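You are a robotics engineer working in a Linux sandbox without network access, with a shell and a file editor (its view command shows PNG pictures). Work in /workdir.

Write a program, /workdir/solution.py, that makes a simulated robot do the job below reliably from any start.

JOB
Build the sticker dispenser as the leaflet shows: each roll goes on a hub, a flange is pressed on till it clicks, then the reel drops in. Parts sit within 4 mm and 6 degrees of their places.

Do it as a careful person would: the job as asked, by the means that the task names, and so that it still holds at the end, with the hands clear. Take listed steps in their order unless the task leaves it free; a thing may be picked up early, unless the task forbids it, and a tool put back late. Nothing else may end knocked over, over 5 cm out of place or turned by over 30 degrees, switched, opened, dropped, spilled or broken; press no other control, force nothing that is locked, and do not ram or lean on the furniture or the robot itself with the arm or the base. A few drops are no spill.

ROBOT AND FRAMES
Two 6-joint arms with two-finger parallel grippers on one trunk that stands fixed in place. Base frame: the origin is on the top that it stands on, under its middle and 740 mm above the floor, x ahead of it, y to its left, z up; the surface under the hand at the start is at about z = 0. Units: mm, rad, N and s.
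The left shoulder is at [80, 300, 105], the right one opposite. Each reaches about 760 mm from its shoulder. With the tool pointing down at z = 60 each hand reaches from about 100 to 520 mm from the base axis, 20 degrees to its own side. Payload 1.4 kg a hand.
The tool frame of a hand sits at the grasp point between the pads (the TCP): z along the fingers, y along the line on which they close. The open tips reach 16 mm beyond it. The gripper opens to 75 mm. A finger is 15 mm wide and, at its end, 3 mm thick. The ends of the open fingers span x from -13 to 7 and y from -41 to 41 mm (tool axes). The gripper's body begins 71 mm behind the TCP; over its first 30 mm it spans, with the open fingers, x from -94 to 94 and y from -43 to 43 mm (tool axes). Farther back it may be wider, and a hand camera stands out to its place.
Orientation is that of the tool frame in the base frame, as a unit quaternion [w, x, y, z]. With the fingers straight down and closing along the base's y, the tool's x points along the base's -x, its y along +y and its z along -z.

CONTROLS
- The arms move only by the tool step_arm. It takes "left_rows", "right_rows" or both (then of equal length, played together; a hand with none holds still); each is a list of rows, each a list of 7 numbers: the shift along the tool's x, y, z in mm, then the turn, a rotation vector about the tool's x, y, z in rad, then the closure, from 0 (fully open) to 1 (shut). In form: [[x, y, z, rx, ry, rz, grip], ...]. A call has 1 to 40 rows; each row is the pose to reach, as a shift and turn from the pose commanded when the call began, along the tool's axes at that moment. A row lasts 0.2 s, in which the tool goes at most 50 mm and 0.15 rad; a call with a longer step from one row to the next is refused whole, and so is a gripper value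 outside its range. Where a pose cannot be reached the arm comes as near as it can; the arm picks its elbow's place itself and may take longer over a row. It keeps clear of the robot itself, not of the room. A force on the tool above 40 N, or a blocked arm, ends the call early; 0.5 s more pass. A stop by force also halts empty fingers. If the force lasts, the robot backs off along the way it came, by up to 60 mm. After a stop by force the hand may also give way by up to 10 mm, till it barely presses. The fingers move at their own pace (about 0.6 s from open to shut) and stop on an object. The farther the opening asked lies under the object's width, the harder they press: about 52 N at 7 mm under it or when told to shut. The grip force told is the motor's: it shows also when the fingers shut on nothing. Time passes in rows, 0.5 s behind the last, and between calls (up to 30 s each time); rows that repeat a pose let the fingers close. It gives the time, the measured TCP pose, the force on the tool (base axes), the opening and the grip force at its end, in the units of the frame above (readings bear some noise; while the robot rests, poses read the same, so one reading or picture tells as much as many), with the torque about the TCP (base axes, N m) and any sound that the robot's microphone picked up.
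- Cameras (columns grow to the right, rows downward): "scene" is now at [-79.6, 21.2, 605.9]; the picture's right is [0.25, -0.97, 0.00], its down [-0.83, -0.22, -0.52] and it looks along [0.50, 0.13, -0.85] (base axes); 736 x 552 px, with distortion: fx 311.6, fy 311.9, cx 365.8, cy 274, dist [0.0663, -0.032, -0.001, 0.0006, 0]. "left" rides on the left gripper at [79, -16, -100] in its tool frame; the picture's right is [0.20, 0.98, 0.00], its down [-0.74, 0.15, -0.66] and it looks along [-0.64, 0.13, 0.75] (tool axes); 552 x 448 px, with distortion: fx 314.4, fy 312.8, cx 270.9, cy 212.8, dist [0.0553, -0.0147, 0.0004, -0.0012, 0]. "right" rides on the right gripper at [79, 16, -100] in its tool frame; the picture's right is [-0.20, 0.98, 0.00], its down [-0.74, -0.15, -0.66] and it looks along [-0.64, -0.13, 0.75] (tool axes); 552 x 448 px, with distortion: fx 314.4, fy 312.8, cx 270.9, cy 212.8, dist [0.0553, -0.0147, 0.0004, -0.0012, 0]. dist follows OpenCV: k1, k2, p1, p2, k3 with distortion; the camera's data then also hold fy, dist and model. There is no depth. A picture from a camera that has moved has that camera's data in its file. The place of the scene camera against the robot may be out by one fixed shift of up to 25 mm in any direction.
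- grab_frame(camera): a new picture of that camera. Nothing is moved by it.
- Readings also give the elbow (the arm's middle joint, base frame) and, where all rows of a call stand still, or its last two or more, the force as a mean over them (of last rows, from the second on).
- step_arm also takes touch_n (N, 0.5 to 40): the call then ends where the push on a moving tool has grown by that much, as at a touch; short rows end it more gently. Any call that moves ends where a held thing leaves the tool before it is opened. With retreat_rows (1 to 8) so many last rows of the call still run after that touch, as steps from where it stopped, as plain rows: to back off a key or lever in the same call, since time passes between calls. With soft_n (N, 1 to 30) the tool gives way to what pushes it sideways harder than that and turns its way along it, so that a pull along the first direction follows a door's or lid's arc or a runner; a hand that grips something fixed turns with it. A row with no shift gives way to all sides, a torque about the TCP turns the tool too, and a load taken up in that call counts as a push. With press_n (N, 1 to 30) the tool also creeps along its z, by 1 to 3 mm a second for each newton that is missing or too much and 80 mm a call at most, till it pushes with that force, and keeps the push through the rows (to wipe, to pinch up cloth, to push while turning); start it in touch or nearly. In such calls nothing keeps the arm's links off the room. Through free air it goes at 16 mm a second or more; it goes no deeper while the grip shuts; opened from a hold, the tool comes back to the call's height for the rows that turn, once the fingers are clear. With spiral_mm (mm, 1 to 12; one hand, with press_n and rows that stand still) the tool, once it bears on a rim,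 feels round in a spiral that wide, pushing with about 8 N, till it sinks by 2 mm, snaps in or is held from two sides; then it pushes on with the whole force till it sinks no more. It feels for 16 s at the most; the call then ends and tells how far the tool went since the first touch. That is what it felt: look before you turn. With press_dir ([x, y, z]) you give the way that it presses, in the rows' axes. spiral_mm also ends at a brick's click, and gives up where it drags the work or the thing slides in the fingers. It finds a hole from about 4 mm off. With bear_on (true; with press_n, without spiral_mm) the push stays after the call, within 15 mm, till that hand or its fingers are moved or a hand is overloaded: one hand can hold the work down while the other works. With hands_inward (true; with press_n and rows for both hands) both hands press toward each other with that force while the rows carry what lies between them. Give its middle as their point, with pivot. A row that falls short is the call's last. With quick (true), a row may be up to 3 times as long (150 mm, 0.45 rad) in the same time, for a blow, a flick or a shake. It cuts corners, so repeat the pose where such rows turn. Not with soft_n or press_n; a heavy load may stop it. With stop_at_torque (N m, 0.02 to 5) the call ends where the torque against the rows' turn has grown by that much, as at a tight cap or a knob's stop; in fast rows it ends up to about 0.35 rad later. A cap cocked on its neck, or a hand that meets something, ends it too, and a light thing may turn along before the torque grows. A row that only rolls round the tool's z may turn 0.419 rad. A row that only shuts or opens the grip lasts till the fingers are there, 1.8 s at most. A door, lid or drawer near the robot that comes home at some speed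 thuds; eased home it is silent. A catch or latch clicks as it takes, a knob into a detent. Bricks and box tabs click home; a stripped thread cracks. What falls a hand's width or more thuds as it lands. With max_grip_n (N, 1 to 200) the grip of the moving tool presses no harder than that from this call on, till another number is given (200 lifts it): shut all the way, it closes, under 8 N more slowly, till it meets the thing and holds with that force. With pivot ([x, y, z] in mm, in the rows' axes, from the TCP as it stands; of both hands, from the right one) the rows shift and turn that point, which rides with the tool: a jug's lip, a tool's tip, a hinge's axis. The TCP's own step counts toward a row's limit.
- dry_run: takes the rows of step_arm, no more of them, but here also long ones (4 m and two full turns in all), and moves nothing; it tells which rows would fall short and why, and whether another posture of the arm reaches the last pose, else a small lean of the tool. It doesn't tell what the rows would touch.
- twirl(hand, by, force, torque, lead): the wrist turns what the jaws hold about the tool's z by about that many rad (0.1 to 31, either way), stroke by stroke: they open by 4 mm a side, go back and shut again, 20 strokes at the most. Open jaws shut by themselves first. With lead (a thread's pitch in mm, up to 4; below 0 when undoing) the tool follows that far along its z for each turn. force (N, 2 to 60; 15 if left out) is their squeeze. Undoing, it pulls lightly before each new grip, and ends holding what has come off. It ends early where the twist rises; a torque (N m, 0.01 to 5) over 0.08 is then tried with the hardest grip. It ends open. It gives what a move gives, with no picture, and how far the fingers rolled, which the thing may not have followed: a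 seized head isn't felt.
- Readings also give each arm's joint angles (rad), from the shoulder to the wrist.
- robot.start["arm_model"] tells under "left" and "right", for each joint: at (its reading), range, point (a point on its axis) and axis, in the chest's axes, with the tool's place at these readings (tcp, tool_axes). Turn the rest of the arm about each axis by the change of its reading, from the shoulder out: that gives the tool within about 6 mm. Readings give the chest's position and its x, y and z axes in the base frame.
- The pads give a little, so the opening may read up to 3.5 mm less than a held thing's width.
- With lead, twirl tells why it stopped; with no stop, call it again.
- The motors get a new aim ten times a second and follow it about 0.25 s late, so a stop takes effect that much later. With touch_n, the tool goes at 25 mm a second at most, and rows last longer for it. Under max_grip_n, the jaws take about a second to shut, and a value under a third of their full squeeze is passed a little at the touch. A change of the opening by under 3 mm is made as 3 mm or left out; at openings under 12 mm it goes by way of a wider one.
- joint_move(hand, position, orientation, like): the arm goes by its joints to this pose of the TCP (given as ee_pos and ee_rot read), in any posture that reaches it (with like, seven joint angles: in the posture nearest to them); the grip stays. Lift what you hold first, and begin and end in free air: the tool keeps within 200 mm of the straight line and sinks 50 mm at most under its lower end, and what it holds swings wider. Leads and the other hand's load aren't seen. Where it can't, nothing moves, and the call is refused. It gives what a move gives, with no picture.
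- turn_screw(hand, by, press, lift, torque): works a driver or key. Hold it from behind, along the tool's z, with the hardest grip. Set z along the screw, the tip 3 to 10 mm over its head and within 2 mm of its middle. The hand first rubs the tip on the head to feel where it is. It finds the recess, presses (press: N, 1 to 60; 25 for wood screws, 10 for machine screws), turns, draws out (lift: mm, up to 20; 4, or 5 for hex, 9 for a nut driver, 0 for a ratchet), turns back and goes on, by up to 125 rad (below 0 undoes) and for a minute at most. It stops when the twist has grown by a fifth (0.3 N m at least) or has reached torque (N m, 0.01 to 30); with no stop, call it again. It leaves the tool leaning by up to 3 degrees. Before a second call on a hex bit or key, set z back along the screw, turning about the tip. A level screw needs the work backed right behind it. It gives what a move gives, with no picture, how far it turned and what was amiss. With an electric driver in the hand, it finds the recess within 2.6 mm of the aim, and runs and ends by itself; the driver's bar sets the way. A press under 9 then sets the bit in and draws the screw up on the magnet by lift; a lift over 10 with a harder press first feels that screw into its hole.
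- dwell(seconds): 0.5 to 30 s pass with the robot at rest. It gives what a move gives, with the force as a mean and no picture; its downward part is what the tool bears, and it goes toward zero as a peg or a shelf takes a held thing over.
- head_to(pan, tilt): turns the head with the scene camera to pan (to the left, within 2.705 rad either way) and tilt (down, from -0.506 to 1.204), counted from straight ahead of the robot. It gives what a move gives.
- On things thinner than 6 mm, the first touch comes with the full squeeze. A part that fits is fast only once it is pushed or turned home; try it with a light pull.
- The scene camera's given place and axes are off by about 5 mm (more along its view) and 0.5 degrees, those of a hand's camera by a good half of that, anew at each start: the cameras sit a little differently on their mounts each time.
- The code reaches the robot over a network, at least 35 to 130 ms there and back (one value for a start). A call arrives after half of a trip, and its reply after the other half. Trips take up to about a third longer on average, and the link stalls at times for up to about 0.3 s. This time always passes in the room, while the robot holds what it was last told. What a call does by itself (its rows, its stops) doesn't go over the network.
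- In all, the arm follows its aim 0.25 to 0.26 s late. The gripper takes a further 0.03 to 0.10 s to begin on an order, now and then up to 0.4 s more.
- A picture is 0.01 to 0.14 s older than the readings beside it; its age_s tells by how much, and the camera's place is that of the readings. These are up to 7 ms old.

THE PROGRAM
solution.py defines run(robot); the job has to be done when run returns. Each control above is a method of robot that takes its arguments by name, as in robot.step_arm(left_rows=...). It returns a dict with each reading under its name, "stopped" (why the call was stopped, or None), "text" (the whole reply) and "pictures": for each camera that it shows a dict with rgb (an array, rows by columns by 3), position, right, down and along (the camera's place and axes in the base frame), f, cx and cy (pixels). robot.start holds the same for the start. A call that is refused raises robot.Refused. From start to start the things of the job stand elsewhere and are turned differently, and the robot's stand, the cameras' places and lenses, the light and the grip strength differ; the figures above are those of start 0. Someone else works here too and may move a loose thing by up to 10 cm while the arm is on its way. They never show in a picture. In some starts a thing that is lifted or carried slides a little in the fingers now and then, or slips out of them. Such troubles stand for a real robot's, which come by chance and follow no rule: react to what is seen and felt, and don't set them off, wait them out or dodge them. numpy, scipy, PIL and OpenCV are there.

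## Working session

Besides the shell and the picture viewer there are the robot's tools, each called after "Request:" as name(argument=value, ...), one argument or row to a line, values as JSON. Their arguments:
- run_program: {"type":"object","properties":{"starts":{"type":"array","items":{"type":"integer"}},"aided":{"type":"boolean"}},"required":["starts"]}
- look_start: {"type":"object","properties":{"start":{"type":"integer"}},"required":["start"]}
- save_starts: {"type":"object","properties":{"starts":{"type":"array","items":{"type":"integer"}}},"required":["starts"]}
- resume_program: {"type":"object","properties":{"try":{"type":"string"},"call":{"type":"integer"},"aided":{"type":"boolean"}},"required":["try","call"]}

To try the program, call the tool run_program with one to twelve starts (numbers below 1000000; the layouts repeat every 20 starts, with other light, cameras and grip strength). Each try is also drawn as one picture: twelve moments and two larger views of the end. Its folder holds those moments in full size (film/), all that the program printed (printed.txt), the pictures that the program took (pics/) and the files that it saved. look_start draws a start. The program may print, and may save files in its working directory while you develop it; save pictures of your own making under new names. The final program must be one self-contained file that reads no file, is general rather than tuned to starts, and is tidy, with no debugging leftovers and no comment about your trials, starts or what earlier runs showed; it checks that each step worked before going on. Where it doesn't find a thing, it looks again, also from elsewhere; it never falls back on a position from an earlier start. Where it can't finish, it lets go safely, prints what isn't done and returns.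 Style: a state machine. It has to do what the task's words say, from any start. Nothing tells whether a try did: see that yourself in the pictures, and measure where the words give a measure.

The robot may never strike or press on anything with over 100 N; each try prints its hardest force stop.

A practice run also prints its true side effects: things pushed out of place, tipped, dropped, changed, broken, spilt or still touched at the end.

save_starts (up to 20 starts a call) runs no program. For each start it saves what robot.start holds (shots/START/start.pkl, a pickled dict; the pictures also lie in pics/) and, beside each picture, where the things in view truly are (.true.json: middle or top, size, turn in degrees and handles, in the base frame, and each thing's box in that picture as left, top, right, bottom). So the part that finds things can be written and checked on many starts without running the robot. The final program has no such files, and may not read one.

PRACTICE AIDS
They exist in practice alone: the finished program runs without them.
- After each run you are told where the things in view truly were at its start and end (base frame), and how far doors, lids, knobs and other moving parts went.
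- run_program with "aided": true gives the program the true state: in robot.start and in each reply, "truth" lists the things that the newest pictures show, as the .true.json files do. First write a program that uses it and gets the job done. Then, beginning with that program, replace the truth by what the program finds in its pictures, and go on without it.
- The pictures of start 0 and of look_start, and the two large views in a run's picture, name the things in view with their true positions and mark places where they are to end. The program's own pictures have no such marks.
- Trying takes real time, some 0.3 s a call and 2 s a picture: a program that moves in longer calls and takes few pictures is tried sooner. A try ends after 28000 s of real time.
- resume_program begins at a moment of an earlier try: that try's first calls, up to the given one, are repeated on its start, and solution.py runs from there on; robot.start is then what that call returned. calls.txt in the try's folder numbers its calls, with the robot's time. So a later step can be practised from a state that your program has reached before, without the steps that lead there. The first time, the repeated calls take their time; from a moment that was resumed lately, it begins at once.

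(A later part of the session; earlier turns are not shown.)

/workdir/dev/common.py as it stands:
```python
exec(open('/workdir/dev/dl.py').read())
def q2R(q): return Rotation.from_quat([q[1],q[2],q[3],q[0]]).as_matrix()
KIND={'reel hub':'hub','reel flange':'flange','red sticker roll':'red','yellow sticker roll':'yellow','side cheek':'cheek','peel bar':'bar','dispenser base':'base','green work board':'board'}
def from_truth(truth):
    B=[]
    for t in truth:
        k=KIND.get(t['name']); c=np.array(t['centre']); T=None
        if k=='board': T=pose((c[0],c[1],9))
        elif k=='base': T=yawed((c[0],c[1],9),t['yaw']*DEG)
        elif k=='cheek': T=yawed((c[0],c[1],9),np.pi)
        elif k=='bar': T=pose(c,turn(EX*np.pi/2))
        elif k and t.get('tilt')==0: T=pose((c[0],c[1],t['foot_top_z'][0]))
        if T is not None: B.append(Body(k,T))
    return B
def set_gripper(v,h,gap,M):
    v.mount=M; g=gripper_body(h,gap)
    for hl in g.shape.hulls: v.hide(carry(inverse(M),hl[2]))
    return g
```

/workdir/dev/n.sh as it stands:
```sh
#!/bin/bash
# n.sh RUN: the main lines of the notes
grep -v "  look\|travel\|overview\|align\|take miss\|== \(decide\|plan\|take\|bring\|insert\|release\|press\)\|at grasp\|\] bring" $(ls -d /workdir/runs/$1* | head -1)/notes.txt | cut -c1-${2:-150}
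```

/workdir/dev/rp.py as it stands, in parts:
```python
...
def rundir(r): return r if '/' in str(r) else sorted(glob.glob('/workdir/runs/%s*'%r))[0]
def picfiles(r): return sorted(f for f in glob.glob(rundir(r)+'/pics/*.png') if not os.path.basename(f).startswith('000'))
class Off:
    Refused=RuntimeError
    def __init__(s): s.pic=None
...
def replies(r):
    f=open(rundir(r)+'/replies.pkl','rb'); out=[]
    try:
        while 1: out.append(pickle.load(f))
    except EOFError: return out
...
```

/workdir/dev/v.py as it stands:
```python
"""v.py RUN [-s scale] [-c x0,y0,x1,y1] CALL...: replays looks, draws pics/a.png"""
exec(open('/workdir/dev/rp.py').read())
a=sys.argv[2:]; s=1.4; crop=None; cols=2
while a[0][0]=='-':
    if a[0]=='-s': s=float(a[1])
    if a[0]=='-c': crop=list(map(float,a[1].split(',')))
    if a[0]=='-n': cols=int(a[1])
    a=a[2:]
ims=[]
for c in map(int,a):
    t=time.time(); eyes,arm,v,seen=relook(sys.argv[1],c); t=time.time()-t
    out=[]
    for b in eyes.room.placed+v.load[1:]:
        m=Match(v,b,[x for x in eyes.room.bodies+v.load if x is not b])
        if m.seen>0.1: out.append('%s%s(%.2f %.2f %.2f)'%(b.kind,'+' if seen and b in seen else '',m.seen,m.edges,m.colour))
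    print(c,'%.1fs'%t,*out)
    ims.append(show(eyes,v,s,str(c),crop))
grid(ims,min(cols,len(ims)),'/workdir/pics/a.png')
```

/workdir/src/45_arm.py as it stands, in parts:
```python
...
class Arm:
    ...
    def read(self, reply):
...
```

View /workdir/pics/a.png

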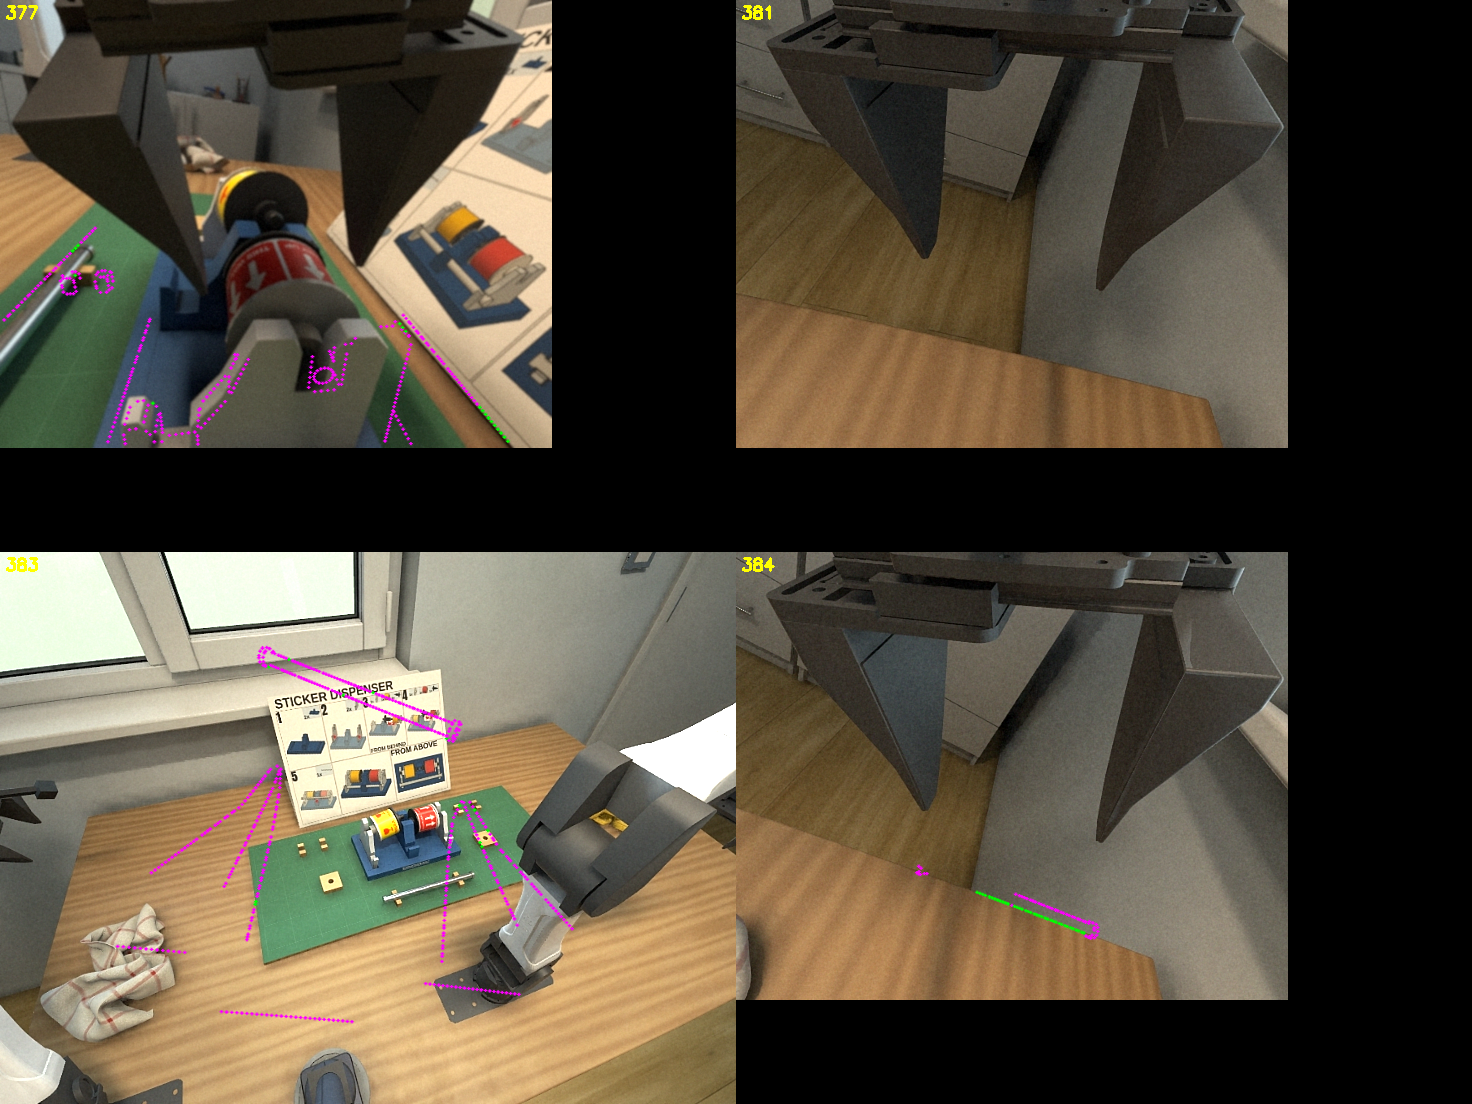

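```bash
cd /workdir; ls runs/031_start33/pics | head -8; ls runs/031_start33/pics/*.png | wc -l; cat dev/debug.py; cat dev/t1.py; python3 dev/t1.py 031 'cheek' | head -30
```

```text
231_left.json
231_left.png
232_scene.json
232_scene.png
235_right.json
235_right.png
237_right.json
237_right.png
125

# ================================================================ development only
import pickle, time, sys, types, os, traceback
np.set_printoptions(precision=1, suppress=True, linewidth=200)
DBG = {'log': None, 'calls': 0, 'pics': 0, 't': 0.0, 'truth': {}, 'looks': 0, 'robot': None, 't0': time.time(), 'real': 0.0}


DEFAULTS = {'heard': set()}


def note(*a):
    if DBG['log'] is None:
        DBG['log'] = open('notes.txt', 'w')
    print('[%d %.0fs]' % (DBG['calls'], DBG['t']), *[round(float(x), 2) if isinstance(x, (float, np.floating)) else
          tuple(round(float(y), 1) if isinstance(y, float) else y for y in x) if isinstance(x, tuple) else x for x in a], file=DBG['log'], flush=True)


class Spy:
    def __init__(self, robot):
        self.robot, self.start, self.Refused = robot, robot.start, robot.Refused
        self.replies = open('replies.pkl', 'wb')

    def __getattr__(self, name):
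        def call(**kw):
            t = time.time()
            DBG['calls'] += 1
            try:
                r = getattr(self.robot, name)(**kw)
            except self.Refused as e:
                note('REFUSED', name, e)
                raise
            DBG['real'] += time.time() - t
            DBG['t'] = r.get('t', DBG['t'])
            if r.get('truth'):
                DBG['truth'] = r['truth']
            if DBG['calls'] > 700 + DBG.get('c0', 0):
                raise SystemError('too many calls')
            DBG['pics'] += name == 'grab_frame'
            pickle.dump((name, kw, {k: v for k, v in r.items() if k != 'pictures'}), self.replies)
            odd = [l for l in r.get('text', '').splitlines() if not l.startswith(('t:', 'left_', 'right_', 'chest', 'head pan', 'left joints', 'right joints', 'stops so far'))]
            if name != 'grab_frame' and (r.get('stopped') or odd):
                note('REPLY', name, r.get('stopped'), ' / '.join(odd)[:200])
            return r
        return call


class Saver(pickle.Pickler):
    def persistent_id(self, o):
        if isinstance(o, Spy):
            return ('robot',)
        if isinstance(o, type) and globals().get(o.__name__) is o and o.__name__ not in ('Rotation', 'ConvexHull'):
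            return ('class', o.__name__)
        if isinstance(o, Shape):
            for k, s in SHAPES.items():
                if s is o:
                    return ('shape', k)
        return None


class Loader(pickle.Unpickler):
    def persistent_load(self, p):
        return DBG['robot'] if p[0] == 'robot' else globals()[p[1]] if p[0] == 'class' else SHAPES[p[1]]


NAMES = {'cheek': 'side cheek', 'hub': 'reel hub', 'yellow': 'yellow sticker roll', 'red': 'red sticker roll', 'flange': 'reel flange', 'bar': 'peel bar'}


def truth(room, part):
    """The part's true centre less the model's, both against the base, in the base's axes."""
    try:
        base = room.parts('base')[0]
        tb = next(t for t in DBG['truth'] if t['name'] == 'dispenser base')
        mine = carry(inverse(base.T), part.centre) - base.shape.middle
        R = turn(EZ * tb['yaw'] * DEG)
        all_ = [(np.array(t['centre']) - tb['centre']) @ R for t in DBG['truth'] if t['name'] == NAMES[part.kind]]
        best = min(all_, key=lambda p: np.linalg.norm(p - mine))
        return 'true %s err %s' % (best + base.shape.middle, best - mine)
    except Exception:
        return ''


def checkpoint(job):
    note('==', job.state, *[b.kind + '?' for b in job.room.missing], '(%.0f/%.0f)' % (DBG['real'], time.time() - DBG['t0']))
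    os.makedirs('state', exist_ok=True)
    Saver(open('state/job_%s%04d.pkl' % (job.state, DBG['calls']), 'wb')).dump(job)


def _wrap():
    look, overview = Eyes.look, Eyes.overview

    def logged_look(self, arm):
        os.makedirs('state', exist_ok=True)
        Saver(open('state/look%04d.pkl' % (DBG['calls'] + 1), 'wb')).dump((self, arm, DBG['pics'] + 1))
        before, was = arm.T, {b: (b.T, b.inspected) for b in self.room.placed + [arm.load] * bool(arm.load)}
        seen = look(self, arm)
        d = twist_to(before, arm.T, before[:3, 3])
        moved = ['%s%s%s' % (b.kind, '' if was[b][1] else '*', twist_to(was[b][0], b.T, b.centre)[:3].round(1)) for b in seen
                 if b in was and np.linalg.norm(twist_to(was[b][0], b.T, b.centre)[:3]) > 0.7]
        note('  look', DBG['pics'], arm.name[0], d[:3], d[3:] / DEG, ''.join(b.kind[0] if b.kind != 'bar' else 'B' for b in seen), *moved,
             *['NEW ' + b.kind for b in self.room.placed if b not in was], *['LOST ' + b.kind for b in was if b in self.room.missing])
        return seen

    def logged_overview(self, picture=None):
        os.makedirs('state', exist_ok=True)
        Saver(open('state/over%04d.pkl' % (DBG['calls'] + 1), 'wb')).dump((self, None, DBG['pics'] + 1))
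        was = {b: b.T for b in self.room.placed}
        overview(self, picture)
        note('  overview', DBG['pics'], *['NEW %s%s' % (b.kind, b.centre.round()) for b in self.room.placed if b not in was],
             *['MOVED %s%s' % (b.kind, b.centre.round()) for b in self.room.placed if b in was and b.T is not was[b]],
             *['LOST ' + b.kind for b in was if b in self.room.missing])
    Eyes.look, Eyes.overview = logged_look, logged_overview


def run(robot):
    _wrap()
    DBG['robot'] = Spy(robot)
    try:
        if RESUME:
            job = Loader(open(RESUME, 'rb')).load()
            DBG['calls'] = DBG['c0'] = int(RESUME[-8:-4])
            for arm in job.arms:
                for k, v in DEFAULTS.items():
                    arm.__dict__.setdefault(k, copy(v))
        else:
            job = Job(DBG['robot'])
        job.run()
    except Exception:
        note(traceback.format_exc())
        print(traceback.format_exc()[-900:])
    note('END real %.0f/%.0f' % (DBG['real'], time.time() - DBG['t0']))
    print('calls', DBG['calls'], 't', DBG['t'], 'real %.0f/%.0f' % (DBG['real'], time.time() - DBG['t0']))


Seat.catch = False
"""t1.py RUN [name]: when things truly moved"""
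import sys
exec(open('/workdir/dev/rp.py').read())
R=replies(sys.argv[1]); want=sys.argv[2] if len(sys.argv)>2 else 'peel bar'
last=[]
for i,(n,kw,r) in enumerate(R):
    for t in r.get('truth') or []:
        if t['name']==want:
            c=np.r_[t['centre'],t['yaw']/3]
            if not last or min(np.abs(c-l).max() for l in last[-2:])>0.6:
                print(i+1,n,round(r.get('t',0)),np.round(t['centre'],1),round(t['yaw'],1)); last.append(c)
```

```bash
cd /workdir; python3 - <<'E'
s=open('dev/rp.py').read()
s=s.replace("def picfiles(r): return sorted(f for f in glob.glob(rundir(r)+'/pics/*.png') if not os.path.basename(f).startswith('000'))",
"""def picfiles(r):
    fs=sorted((f for f in glob.glob(rundir(r)+'/pics/*.png') if not os.path.basename(f).startswith('000')),key=lambda f:int(os.path.basename(f).split('_')[0]))
    return fs[-sum(x[0]=='grab_frame' for x in replies(r)):]""")
open('dev/rp.py','w').write(s)
E
python3 dev/t1.py 031 'side cheek' | head -20; python3 dev/t1.py 031 'yellow sticker roll' | head; grep -n "bar" runs/031_start33/notes.txt | head -20 | cut -c1-150
```

```text
1 grab_frame 0 [ 375. -357.   55.] -90.0
1 grab_frame 0 [ 374. -183.   61.] -90.0
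86 step_arm 490 [ 373. -183.   61.] -90.0
87 step_arm 492 [ 375. -357.   55.] -90.0
116 step_arm 533 [ 375. -357.   54.] -90.0
116 step_arm 533 [ 373. -183.   61.] -90.0
120 step_arm 540 [ 375. -357.   55.] -90.0
1 grab_frame 0 [ 391. -224.   90.] 9.0
116 step_arm 533 [ 391. -224.   89.] 9.0
214:[383 644s]   look 66 l [0. 0. 0.] [-0. -0.  0.] B bar*[0.4 4.3 1.3]
218:[384 644s] PLAN the bar | bar [549.1 432.    8. ] left lean 75 cost 16.18 to [ 347.1 -274.4   48.5] base
223:[388 652s]   look 69 l [-0. -0. -0.] [-0.  0. -0.] B bar[0.5 2.7 0. ]
229:[393 658s] TROUBLE the bar was not gripped
242:[404 676s]   look 75 l [ 0.2 -0.   0.1] [-0.  -0.1 -0. ] B bar*[-2.9 -5.  -0. ]
246:[405 676s] PLAN the bar | bar [546.3 430.    8. ] left lean 75 cost 16.41 to [ 347.1 -274.4   48.5] base
249:[407 683s]   look 77 l [ 0.1 -1.6 -0.1] [-0.1  0.  -0.1] B bar[-10.2   1.7  -0. ]
253:[408 683s] PLAN the bar | bar [536.2 431.7   8. ] left lean 75 cost 16.92 to [ 347.1 -274.4   48.5] base
256:[410 685s]   look 79 l [ 0.1 -0.9 -0.1] [-0.1  0.  -0.1] B bar[-7.3  1.7  0. ]
260:[411 685s] PLAN the bar | bar [528.8 433.4   8. ] left lean 75 cost 16.72 to [ 347.1 -274.4   48.5] base
263:[413 687s]   look 81 l [ 0.  -0.1 -0. ] [-0. -0. -0.] B bar[-8.8  0.3  0. ]
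267:[414 687s] PLAN the bar | bar [520.  433.7   8. ] left lean 75 cost 16.55 to [ 347.1 -274.4   48.5] base
272:[418 690s]   look 84 l [-0.   0.5  0.1] [ 0. -0.  0.] B bar[-0.6 -1.3 -0. ]
278:[424 697s] TROUBLE the bar was not gripped
301:[441 723s]   look 94 l [0. 0. 0.] [ 0. -0. -0.] B bar*[-1.3  0.3  0. ]
305:[442 723s] PLAN the bar | bar [518.3 432.3   8. ] left lean 60 cost 17.07 to [ 347.1 -274.4   48.5] base
308:[444 727s]   look 96 l [-0.  -0.9 -0.2] [-0.1  0.  -0.1] B bar[ 0.1  0.8 -0. ]
312:[447 732s] TROUBLE the bar was not gripped
335:[464 758s]   look 105 l [ 0. -0.  0.] [-0. -0.  0.] B bar*[-1.5 -1.   0. ]
339:[465 758s] PLAN the bar | bar [516.9 432.1   8. ] left lean 60 cost 17.11 to [ 347.1 -274.4   48.5] base
```

```bash
cd /workdir; ls -d runs/026*33; python3 dev/t1.py runs/026_start33 'side cheek' | head -20; python3 dev/t1.py runs/026_start33 'yellow sticker roll' | head -30; dev/n.sh 026_start33 170 | head -60; grep -n "bar" runs/026_start33/notes.txt | head -8 | cut -c1-200
```

```text
runs/026_start33
1 step_arm 10 [440. -70.  49.] 180.0
1 step_arm 10 [ 440. -470.   49.] 180.0
22 step_arm 54 [440. -70.  49.] -180.0
22 step_arm 54 [ 440. -470.   49.] -180.0
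23 step_arm 56 [440. -70.  49.] 180.0
23 step_arm 56 [ 438. -469.   68.] -180.0
25 step_arm 63 [ 366. -182.   95.] -90.0
26 grab_frame 0 [440. -70.  49.] 180.0
26 grab_frame 0 [ 365. -182.   94.] -90.0
27 step_arm 65 [ 375. -183.   79.] -90.0
28 grab_frame 0 [440. -70.  49.] 180.0
29 step_arm 67 [ 372. -184.   71.] -90.0
31 step_arm 68 [ 372. -184.   69.] -90.0
32 step_arm 68 [440. -70.  49.] 180.0
32 step_arm 68 [ 373. -184.   69.] -90.0
33 step_arm 69 [ 375. -183.   71.] -90.0
34 grab_frame 0 [440. -70.  49.] 180.0
35 step_arm 72 [ 375. -183.   62.] -90.0
37 step_arm 74 [ 375. -183.   55.] -90.0
38 step_arm 75 [440. -70.  49.] 180.0
1 step_arm 10 [ 427. -625.   27.] -156.0
115 step_arm 205 [ 426. -625.   47.] -156.0
117 step_arm 212 [330. -88. 157.] -74.0
119 step_arm 215 [334. -85. 127.] -74.0
121 step_arm 217 [334. -85. 122.] -74.0
123 step_arm 220 [334. -86. 113.] -75.0
125 step_arm 226 [335. -85.  54.] -75.0
126 step_arm 227 [334. -86.  54.] -75.0
171 step_arm 299 [334. -85.  54.] -75.0
172 step_arm 301 [334. -85.  70.] -75.0
174 step_arm 308 [ 386. -219.  147.] 1.0
176 step_arm 312 [ 393. -221.   97.] 0.0
178 step_arm 314 [ 393. -220.   97.] 0.0
179 step_arm 315 [ 393. -220.   95.] 1.0
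180 step_arm 316 [ 392. -220.  100.] 1.0
182 step_arm 317 [ 391. -222.  100.] 0.0
183 step_arm 318 [ 391. -222.   99.] 0.0
184 step_arm 319 [ 391. -222.   98.] 0.0
186 step_arm 321 [ 391. -224.  102.] 0.0
188 step_arm 322 [ 393. -222.   96.] 0.0
189 step_arm 323 [ 393. -222.  100.] 0.0
191 step_arm 326 [ 392. -222.   92.] 0.0
193 step_arm 329 [ 393. -225.   73.] 0.0
[0 0s] == survey base? cheek? cheek? bar? yellow? red? hub? hub? flange? flange? (0/0)
[17 45s] PLAN cheek 1 | cheek [ 443.5 -473.6   48.5] right lean -24 cost 5.53 to [ 376.3 -187.    15. ] base
[22 54s] gap 9.3 10 54.5
[36 72s] entered 0 7.5 of 14.0 [0.1 0.4 1. ] spot [-0.4  0.1  0. ] off [-0.5 -0.1  0. ]
[37 74s] seated 0.39 [0.7 0.6 4. ]
[40 77s] == verify (70/141)
[40 77s] left cheek True True [0.3 0.4] [173.9   0.4] true [-87.    0.   45.5] err [-0.1 -0.3 -0. ]
[41 77s] PLAN cheek 2 | cheek [440.6 -72.9  48.6] left lean -36 cost 12.15 to [270.2 -34.6   9. ] board
[48 96s] gap 9.3 10 54.1
[57 109s] entered 0 0.52 of 0.0 [ 0.5 -0.8  2. ] spot [-0.4 -0.1  0. ] off [-0.3  1.6  0. ]
[60 113s] == verify (103/183)
[60 113s] left cheek True False [187.4   0.4] [345.4   0.4] true [-242.  -105.    39.5] err [-0.1  0.2 -0.3]
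[61 113s] PLAN cheek 2 | cheek [269.8 -33.1  48.8] right lean -12 cost 3.97 to [ 378.  -361.1   15.1] base
[69 134s] gap 9.3 10 54.3
[81 151s] entered 0 5.01 of 14.0 [-5.6  0.3 -2.8] spot [-0.4  0.1  0. ] off [ 0.1 -0.1  0. ]
[82 153s] seated 0.92 [ 1.4 -0.8  3.1]
[85 156s] == verify bar? (148/244)
[85 156s] left cheek True True [174.5   0.6] [0.6 0.6] true [87.  -0.  45.5] err [-0.5  0.4 -0. ]
[86 156s] workplaces [36.5 52.7 25.5 61.7]
[86 156s] PLAN the hub for the yellow roll | hub [380.1 -61.9  53.2] right lean -12 cost 3.85 to [335.6 -89.2  11. ] board
[91 171s] gap 23.0 24 54.6
[101 182s] entered 0 3.59 of 10 [ 0.3 -1.2  0.5] spot [-0.4 -0.1  0. ] off [-0.3 -0.1  0. ]
[102 184s] seated 0.46 [-0.8 -1.7  0.8]
[105 188s] == verify bar? (177/288)
[105 188s] left hub True True true [-185.   -40.    45.5] err [ 0.2 -0.3 -0.6]
[106 188s] PLAN the yellow roll | yellow [ 430.9 -634.5   24.7] right lean -24 cost 5.06 to [335.7 -89.1  33. ] hub
[109 195s] PLAN the yellow roll | yellow [ 432.8 -628.5   26.7] right lean -24 cost 4.85 to [335.7 -89.1  33. ] hub
[114 204s] gap 51.8 54 20.4
[124 220s] entered 0 58.59 of 66.0 [ 2.2  0.9 -0.4] spot [-0.4 -0.1  0. ] off [-1.1 -1.2  0. ]
[125 226s] seated -0.62 [-1.3 -1.5  4.1]
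[128 229s] == verify bar? (220/344)
[128 229s] left yellow True True [394.4  69.1] [1.4 0.4] true [-184.   -41.    44.5] err [ 0.6 -0.1 -0.7]
[132 236s] PLAN the flange on the yellow roll | flange [276.2  55.8  15. ] right lean -12 cost 7.8 to [335.8 -89.1  77. ] hub
[139 249s] gap 17.6 20 54.3
[150 261s] entered 0 15.03 of 22.0 [0.5 1.5 0.8] spot [-0.4 -0.1  0. ] off [0.2 0.4 0. ]
[151 263s] seated 0.89 [2.3 1.5 2.4]
[152 265s] press 9 None 1.2 [1.2 2.  9.1] [-0.5 -0.2 -0.3] [0.  0.1 0.1]
[153 267s] press 16 None 1.57 [ 0.2 -0.6 14.1] [ 0.4  0.1 -0.4] [ 0.  -0.2 -0. ]
[154 268s] press 21 None 0.64 [ 2.8  1.8 21.4] [0.8 0.  0.9] [ 0.1 -0.1 -0.1]
[155 269s] REPLY step_arm None heard: snap
[155 269s] press 25 None 0.26 [ 1.2  1.  22.1] [0.6 1.3 0.4] [ 0.3 -0.2  0.1]
[159 276s] == verify (280/412)
[159 276s] left flange False False true [-185.   -40.    73.5] err [-0.3  0.1 -0.8]
[160 276s] PLAN the yellow reel | hub [335.3 -89.4  55. ] left lean 54 cost 8.82 to [ 395.  -270.5   73.8] base
[171 299s] gap 53.4 54 21.1
[192 326s] entered 0 17.44 of 24 [ 1.  -0.9 -0.4] spot [-0.1  0.4  0. ] off [-0.7  0.9  0. ]
[193 329s] seated -0.27 [ 4.7 -8.7  0.7]
[196 332s] == verify (365/507)
[198 337s] left hub True True [0.8 0.2] true [-46.   18.   64.5] err [ 0.3  0.2 -0.6]
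[199 337s] workplaces [43.9 43.4]
[199 337s] PLAN the hub for the red roll | hub [ 394.8 -477.6   28.1] right lean 108 cost 20.07 to [ 315.3 -559.6   43.8] board
[207 360s] TROUBLE the right hand does not get to its place
[207 360s] == recover (390/538)
[213 370s] PLAN the hub for the red roll | hub [ 396.5 -477.    28. ] right lean 108 cost 21.72 to [ 315.3 -559.6   43.8] board
[220 384s] TROUBLE the right hand does not get to its place
[220 384s] == recover (421/573)
[226 394s] PLAN the hub for the red roll | hub [ 397.3 -477.5   28. ] right lean 108 cost 21.69 to [ 315.3 -559.6   43.8] board
[231 406s] TROUBLE the right hand does not get to its place
[231 406s] == recover (448/604)
[237 416s] PLAN the hub for the red roll | hub [ 396.7 -478.    28.1] right lean 108 cost 21.59 to [ 315.3 -559.6   43.8] board
1:[0 0s] == survey base? cheek? cheek? bar? yellow? red? hub? hub? flange? flange? (0/0)
9:[11 30s]   look 3 l [ 0.8  1.  -2.2] [ 0.2 -0.   0.1] bhh NEW bar
52:[44 90s]   look 16 l [-2.9  1.1  1.5] [0.2 0.1 0.1] bchB bar*[ -7.9 -48.6  11.9]
72:[61 113s]   overview 23 LOST bar
73:[61 113s] == plan bar? (105/187)
75:[61 113s] == take bar? (105/187)
85:[71 136s] == bring bar? (121/209)
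90:[75 144s] == insert bar? (133/225)
```

```bash
cd /workdir; for r in 027 028; do python3 dev/t1.py $r 'yellow sticker roll' | head -2; done; grep -n "NEW bar\|LOST bar\|bar\*" runs/02[78]*/notes.txt | cut -c1-160 | head; grep -l "LOST bar" runs/02[0-9]*/notes.txt | tr '\n' ' '; python3 dev/v.py 026_start33 -s 1 -n 2 11 44 61 86; cat src/30_vision.py | sed -n 150,341p
```

```text
1 step_arm 48 [ 427. -625.   27.] -156.0
runs/026_start33/notes.txt 11 1.3s base+(0.98 0.80 0.96) cheek(0.75 0.62 0.94) yellow(0.64 0.31 0.88) red(0.43 0.75 0.75) hub+(0.20 0.54 0.95) hub+(1.00 0.57 0.96) bar(0.84 0.37 0.92)
44 1.0s base+(0.69 0.62 0.87) cheek+(0.86 0.70 0.75) hub+(0.83 0.67 0.96) flange(0.68 0.58 0.92) bar+(0.96 0.42 0.78)
61 1.1s base(1.00 0.60 0.88) yellow(1.00 0.49 0.71) hub(1.00 0.51 0.65) flange(0.73 0.77 0.98) flange(0.11 0.91 0.97) bar(1.00 0.35 0.89)
86 1.4s base(0.90 0.65 0.93) red(1.00 0.77 0.76) hub(1.00 0.56 0.95) hub(0.47 0.36 0.82) flange(1.00 0.78 0.98)
            keep &= (X[:, 2] > 30) & (pace * X[:, 2] > 0.2 * body.shape.step * view.focal[0])
            keep &= view.inside(at) if body.held else view.shows(at)
            parts.append(np.c_[points, tangents, X, np.full(len(X), k)][keep])
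        parts = np.vstack(parts)
        self.solids = self.bodies + [body for body in members(others) if body not in self.bodies]
        X = parts[:, 6:9]
        parts = parts[view.cast(unit(X), self.solids, 0.25)[0] > np.linalg.norm(X, axis=1) - 1.0]
        self.points, self.tangents, self.owner = parts[:, :3], parts[:, 3:6], parts[:, 9].astype(int)
        self.place()

    def __len__(self):
        return len(self.points)

    def place(self):
        """Projects the points anew, after the bodies or the camera have been moved."""
        T = np.array([self.view.relative(body) for body in self.bodies])[self.owner]
        self.X = np.einsum('nij,nj->ni', T[:, :3, :3], self.points) + T[:, :3, 3]
        self.at = self.view.pixels(self.X)
        ahead = self.view.pixels(self.X + 0.2 * np.einsum('nij,nj->ni', T[:, :3, :3], self.tangents))
        self.along = unit(ahead - self.at)
        self.across = self.along[:, ::-1] * [-1, 1]
        self.slope = np.stack([self.view.pixels(self.X + 0.1 * e) - self.at for e in np.eye(3)], 2) * 10

    def of(self, bodies):
        """Which points belong to these bodies."""
        return np.array([body in bodies for body in self.bodies])[self.owner]

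    def motion(self, thing):
        """Pixel shifts (points by 2 by 6) for a twist of a body or of the camera about its centre."""
        view = self.view
        if thing is view:
            frame, lever = view.T, self.X
            slope = -self.slope * self.of([body for body in self.bodies if not body.held])[:, None, None]
        else:
            frame, lever = view.mount if thing.held else view.T, self.X - carry(view.relative(thing), thing.shape.middle)
            slope = self.slope * self.of(thing.group)[:, None, None]
        return np.concatenate([slope @ frame[:3, :3].T, np.cross(lever[:, None], slope) @ frame[:3, :3].T], 2)

    def flanks(self, away=2.5):
        """The pixels on both sides of each point, and the colours due there."""
        pixels = np.vstack([self.at + away * self.across, self.at - away * self.across])
        return pixels, self.view.cast(self.view.rays(pixels), self.solids)[1]

    def search(self, reach):
        """Looks across each point for edges: their offsets in pixels and strengths from 0 to 1."""
        steps = np.arange(-reach - 2, reach + 2.1)
        line = self.at[:, None] + steps[:, None] * self.across[:, None]
        rows = np.stack([self.view.sample(self.view.image, line + s * self.along[:, None]) for s in (-1.5, 0, 1.5)])
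        profile = rows.mean(0)
        slope = profile[:, 2:] - profile[:, :-2]
        slope -= 0.45 * slope.mean(2, keepdims=True)
        size = np.linalg.norm(slope, axis=2)
        a, b, c = size[:, :-2], size[:, 1:-1], size[:, 2:]
        offset = steps[2:-2] + np.clip(0.5 * (c - a) / np.maximum(2 * b - a - c, 1e-6), -0.5, 0.5)
        floor = 2.5 + 0.045 * profile[:, 2:-2].mean(2) + 0.6 * np.linalg.norm(rows[2] - rows[0], axis=2)[:, 2:-2]
        strength = np.where((b >= a) & (b > c), b ** 2 / (b ** 2 + floor ** 2), 0)
        return offset, strength

    def support(self):
        """For each point how well an edge in the picture bears it out, from 0 to 1."""
        if not len(self):
            return np.zeros(0)
        offset, strength = self.search(2)
        return (strength * np.exp(-0.5 * (offset / 0.9) ** 2)).max(1)


def refine(view, bodies, free, others=(), reach=(6, 3), noise=1.5):
    """Fits things to the edges of the bodies in the picture.

    free maps the things that may move (bodies, the view) to where they were expected; their
    covariances say how far they may go from there. Returns the outline and the covariances left.
    """
    prior = block_diag(*[np.linalg.inv(thing.cov) for thing in free])
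    gone = np.concatenate([twist_to(home, thing.T, thing.centre) for thing, home in free.items()])
    normal = prior
    for far in reach:
        outline = Outline(view, bodies, others)
        for _ in range(2 if len(outline) else 0):
            J = np.hstack([np.einsum('ni,nij->nj', outline.across, outline.motion(thing)) for thing in free])
            offset, strength = outline.search(far)
            step = np.zeros(len(prior))
            for width in np.geomspace(far * 0.6, max(0.7, far * 0.2), 5):
                vote = strength ** 2 * np.exp(-0.5 * ((offset - (J @ step)[:, None]) / width) ** 2)
                best = np.arange(len(J)), vote.argmax(1)
                weight = vote[best] / (vote.sum(1) + 0.15) / (noise * max(1, width)) ** 2
                normal = prior + (J.T * weight) @ J
                step = np.linalg.solve(normal, J.T @ (weight * offset[best]) - prior @ gone)
            gone += step
            for thing, twist in zip(free, step.reshape(-1, 6)):
                thing.move(nudged(thing.T, twist, thing.centre))
            outline.place()
    left = np.linalg.inv(normal)
    return outline, {thing: left[6 * k:6 * k + 6, 6 * k:6 * k + 6] for k, thing in enumerate(free)}


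def candidates(view, thing, bodies, others=(), count=3, pace=3.0, sigmas=2.6):
    """The poses of thing (a body or the view) within its covariance that agree best with the picture."""
    outline = Outline(view, bodies, others, spacing=5.0)
    if len(outline) < 8:
        return [thing.T]
    root = np.linalg.cholesky(thing.cov)
    moves = outline.motion(thing) @ root
    power, ways = np.linalg.eigh(np.einsum('nij,nik->jk', moves, moves) / len(outline))
    extent = np.sqrt(np.maximum(power, 1e-9)) * sigmas
    while np.prod(2 * (extent / pace + 0.4).astype(int) + 1) > 60000:
        pace *= 1.15
    if extent.max() < pace:
        return [thing.T]
    grid = np.array(np.meshgrid(*[np.arange(-int(e / pace + 0.4), int(e / pace + 0.4) + 1) * pace / e * sigmas
                                  for e in extent])).reshape(6, -1).T
    grid = grid[(grid ** 2).sum(1) < (1.25 * sigmas) ** 2].astype(np.float32)
    some = np.unique(np.linspace(0, len(outline) - 1, 260).astype(int))
    moves = (moves @ ways)[some].astype(np.float32)
    direction = np.round(np.arctan2(*outline.across.T[::-1]) / (np.pi / 8)).astype(int) % 8
    pixels, colour = outline.flanks(1 + pace / 2)
    both = np.r_[some, some + len(outline)]
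    layers = np.concatenate([view.edge_maps, 0.3 * view.colour_maps - 0.12])
    if not bodies[0].held:
        layers = layers * (view.hidden == 0)
    layers = np.array([cv2.GaussianBlur(np.pad(m, 1), (0, 0), pace / 4) for m in layers])
    layers[:, [0, -1]] = layers[:, :, [0, -1]] = 0
    layer = np.r_[direction[some], 8 + colour[both]] * layers[0].size
    start = (np.vstack([outline.at[some], pixels[both]]) + 1.5).astype(np.float32)
    score = -0.002 * len(some) * (grid ** 2).sum(1)
    for k in range(0, len(grid), 2000):
        x, y = (np.clip(start[:, i] + np.tile(grid[k:k + 2000] @ moves[:, i].T, 3), 0, view.size[i] + 1)
                .astype(np.int32) for i in (0, 1))
        score[k:k + 2000] += layers.ravel()[layer + y * layers.shape[2] + x].sum(1)
    found = []
    while len(found) < count and np.isfinite(score.max()):
        best = grid[score.argmax()]
        found.append(nudged(thing.T, root @ ways @ best, thing.centre))
        score[np.linalg.norm((grid - best) * extent / sigmas, axis=1) < 1.9 * pace] = -np.inf
    return found


def hole_contrast(view, flange):
    """How much darker a flange's hole is than the face around it; this tells which way up it lies."""
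    T, a = view.relative(flange), np.arange(12) * np.pi / 6
    z = flange.shape.hi[2] if T[:3, 2] @ T[:3, 3] < 0 else 0
    rings = view.pixels(carry(T, [np.c_[r * np.cos(a), r * np.sin(a), z + 0 * a] for r in (3.2, 7.8)]))
    inner, outer = view.sample(view.image, rings).mean((1, 2)) + 1
    return max(1 - inner / outer, -0.1)


class Match:
    """How well a picture bears out a body at its pose: by edges, by colour and in all."""

    def __init__(self, view, body, others):
        self.body, self.T, self.cov = body, body.T, body.cov
        outline = Outline(view, [body], others, spacing=3.0)
        support = outline.support()
        pixels, step = view.mesh(body, 36)
        shape, pixels = pixels.shape[:2], pixels.reshape(-1, 2)
        rays = view.rays(pixels)
        _, own, _ = view.cast(rays, body.group)
        _, colour, which = view.cast(rays, outline.solids)
        shown = (view.inside if body.held else view.shows)(pixels)
        mine = shown & (which >= 0) & (which < len(outline.bodies))
        agree = view.colour_fit(pixels[mine], np.where(body.held & (colour == WHITE), STEEL, colour)[mine])
        masks = np.uint8(own != ANY).reshape(shape)
        wide = 2 * int(max(1, 1.5 / step)) + 1
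        inner, outer = (cv2.dilate(masks, np.ones((k, k), np.uint8)).ravel() for k in (wide, wide + 4))
        around = shown & (outer > inner) & np.isin(colour, (ANY, GREEN))
        self.spill = max([view.colour_fit(pixels[around], c).sum() / max(around.sum(), 1)
                          for c in np.unique(own) if c != ANY], default=0)
        self.seen = mine.sum() / max(masks.sum(), 1) * (len(support) >= 8)
        self.edges, self.colour = support.sum() / max(len(support), 1), agree.sum() / max(len(agree), 1)
        self.score = (support - 0.25).sum() * 3 / (36 * step) + (agree - 0.4).sum() / 290 - self.spill
        self.weakest = min([agree[which[mine] == k].mean() for k in range(len(outline.bodies))
                            if body.riders and (which[mine] == k).sum() > 25], default=1)
        self.hole = hole_contrast(view, body) if body.kind == 'flange' else 1.0
        self.score += 3 * self.seen * self.hole * (body.kind == 'flange')

    @property
    def good(self):
        least = {'hub': 0.3, 'cheek': 0.33, 'bar': 0.25, 'base': 0.4}.get(self.body.kind, 0.45)
        return self.seen > 0.25 and self.edges > least and self.colour > 0.45 and self.edges + self.colour > 0.95

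    @property
    def distinct(self):
        return self.good and self.seen > 0.45 and self.spill < 0.35 and self.hole > 0.08 and self.weakest > 0.3


def fit(view, body, others, starts=None, reach=(6, 3)):
    """The best match for a body near its pose, or near one of some other poses. The body stays as it is."""
    matches, others = [], [other for other in others if other is not body]
    for T in starts or candidates(view, body, [body], others):
        twin = body.twin(T)
        twin.cov = refine(view, [twin], {twin: T if starts else body.T}, others, reach)[1][twin]
        matches.append(Match(view, twin, others))
    return max(matches, key=lambda match: match.score)Traceback (most recent call last):
  File "/workdir/dev/t1.py", line 4, in <module>
    R=replies(sys.argv[1]); want=sys.argv[2] if len(sys.argv)>2 else 'peel bar'
  File "<string>", line 19, in replies
FileNotFoundError: [Errno 2] No such file or directory: '/workdir/runs/027_start33/replies.pkl'
```

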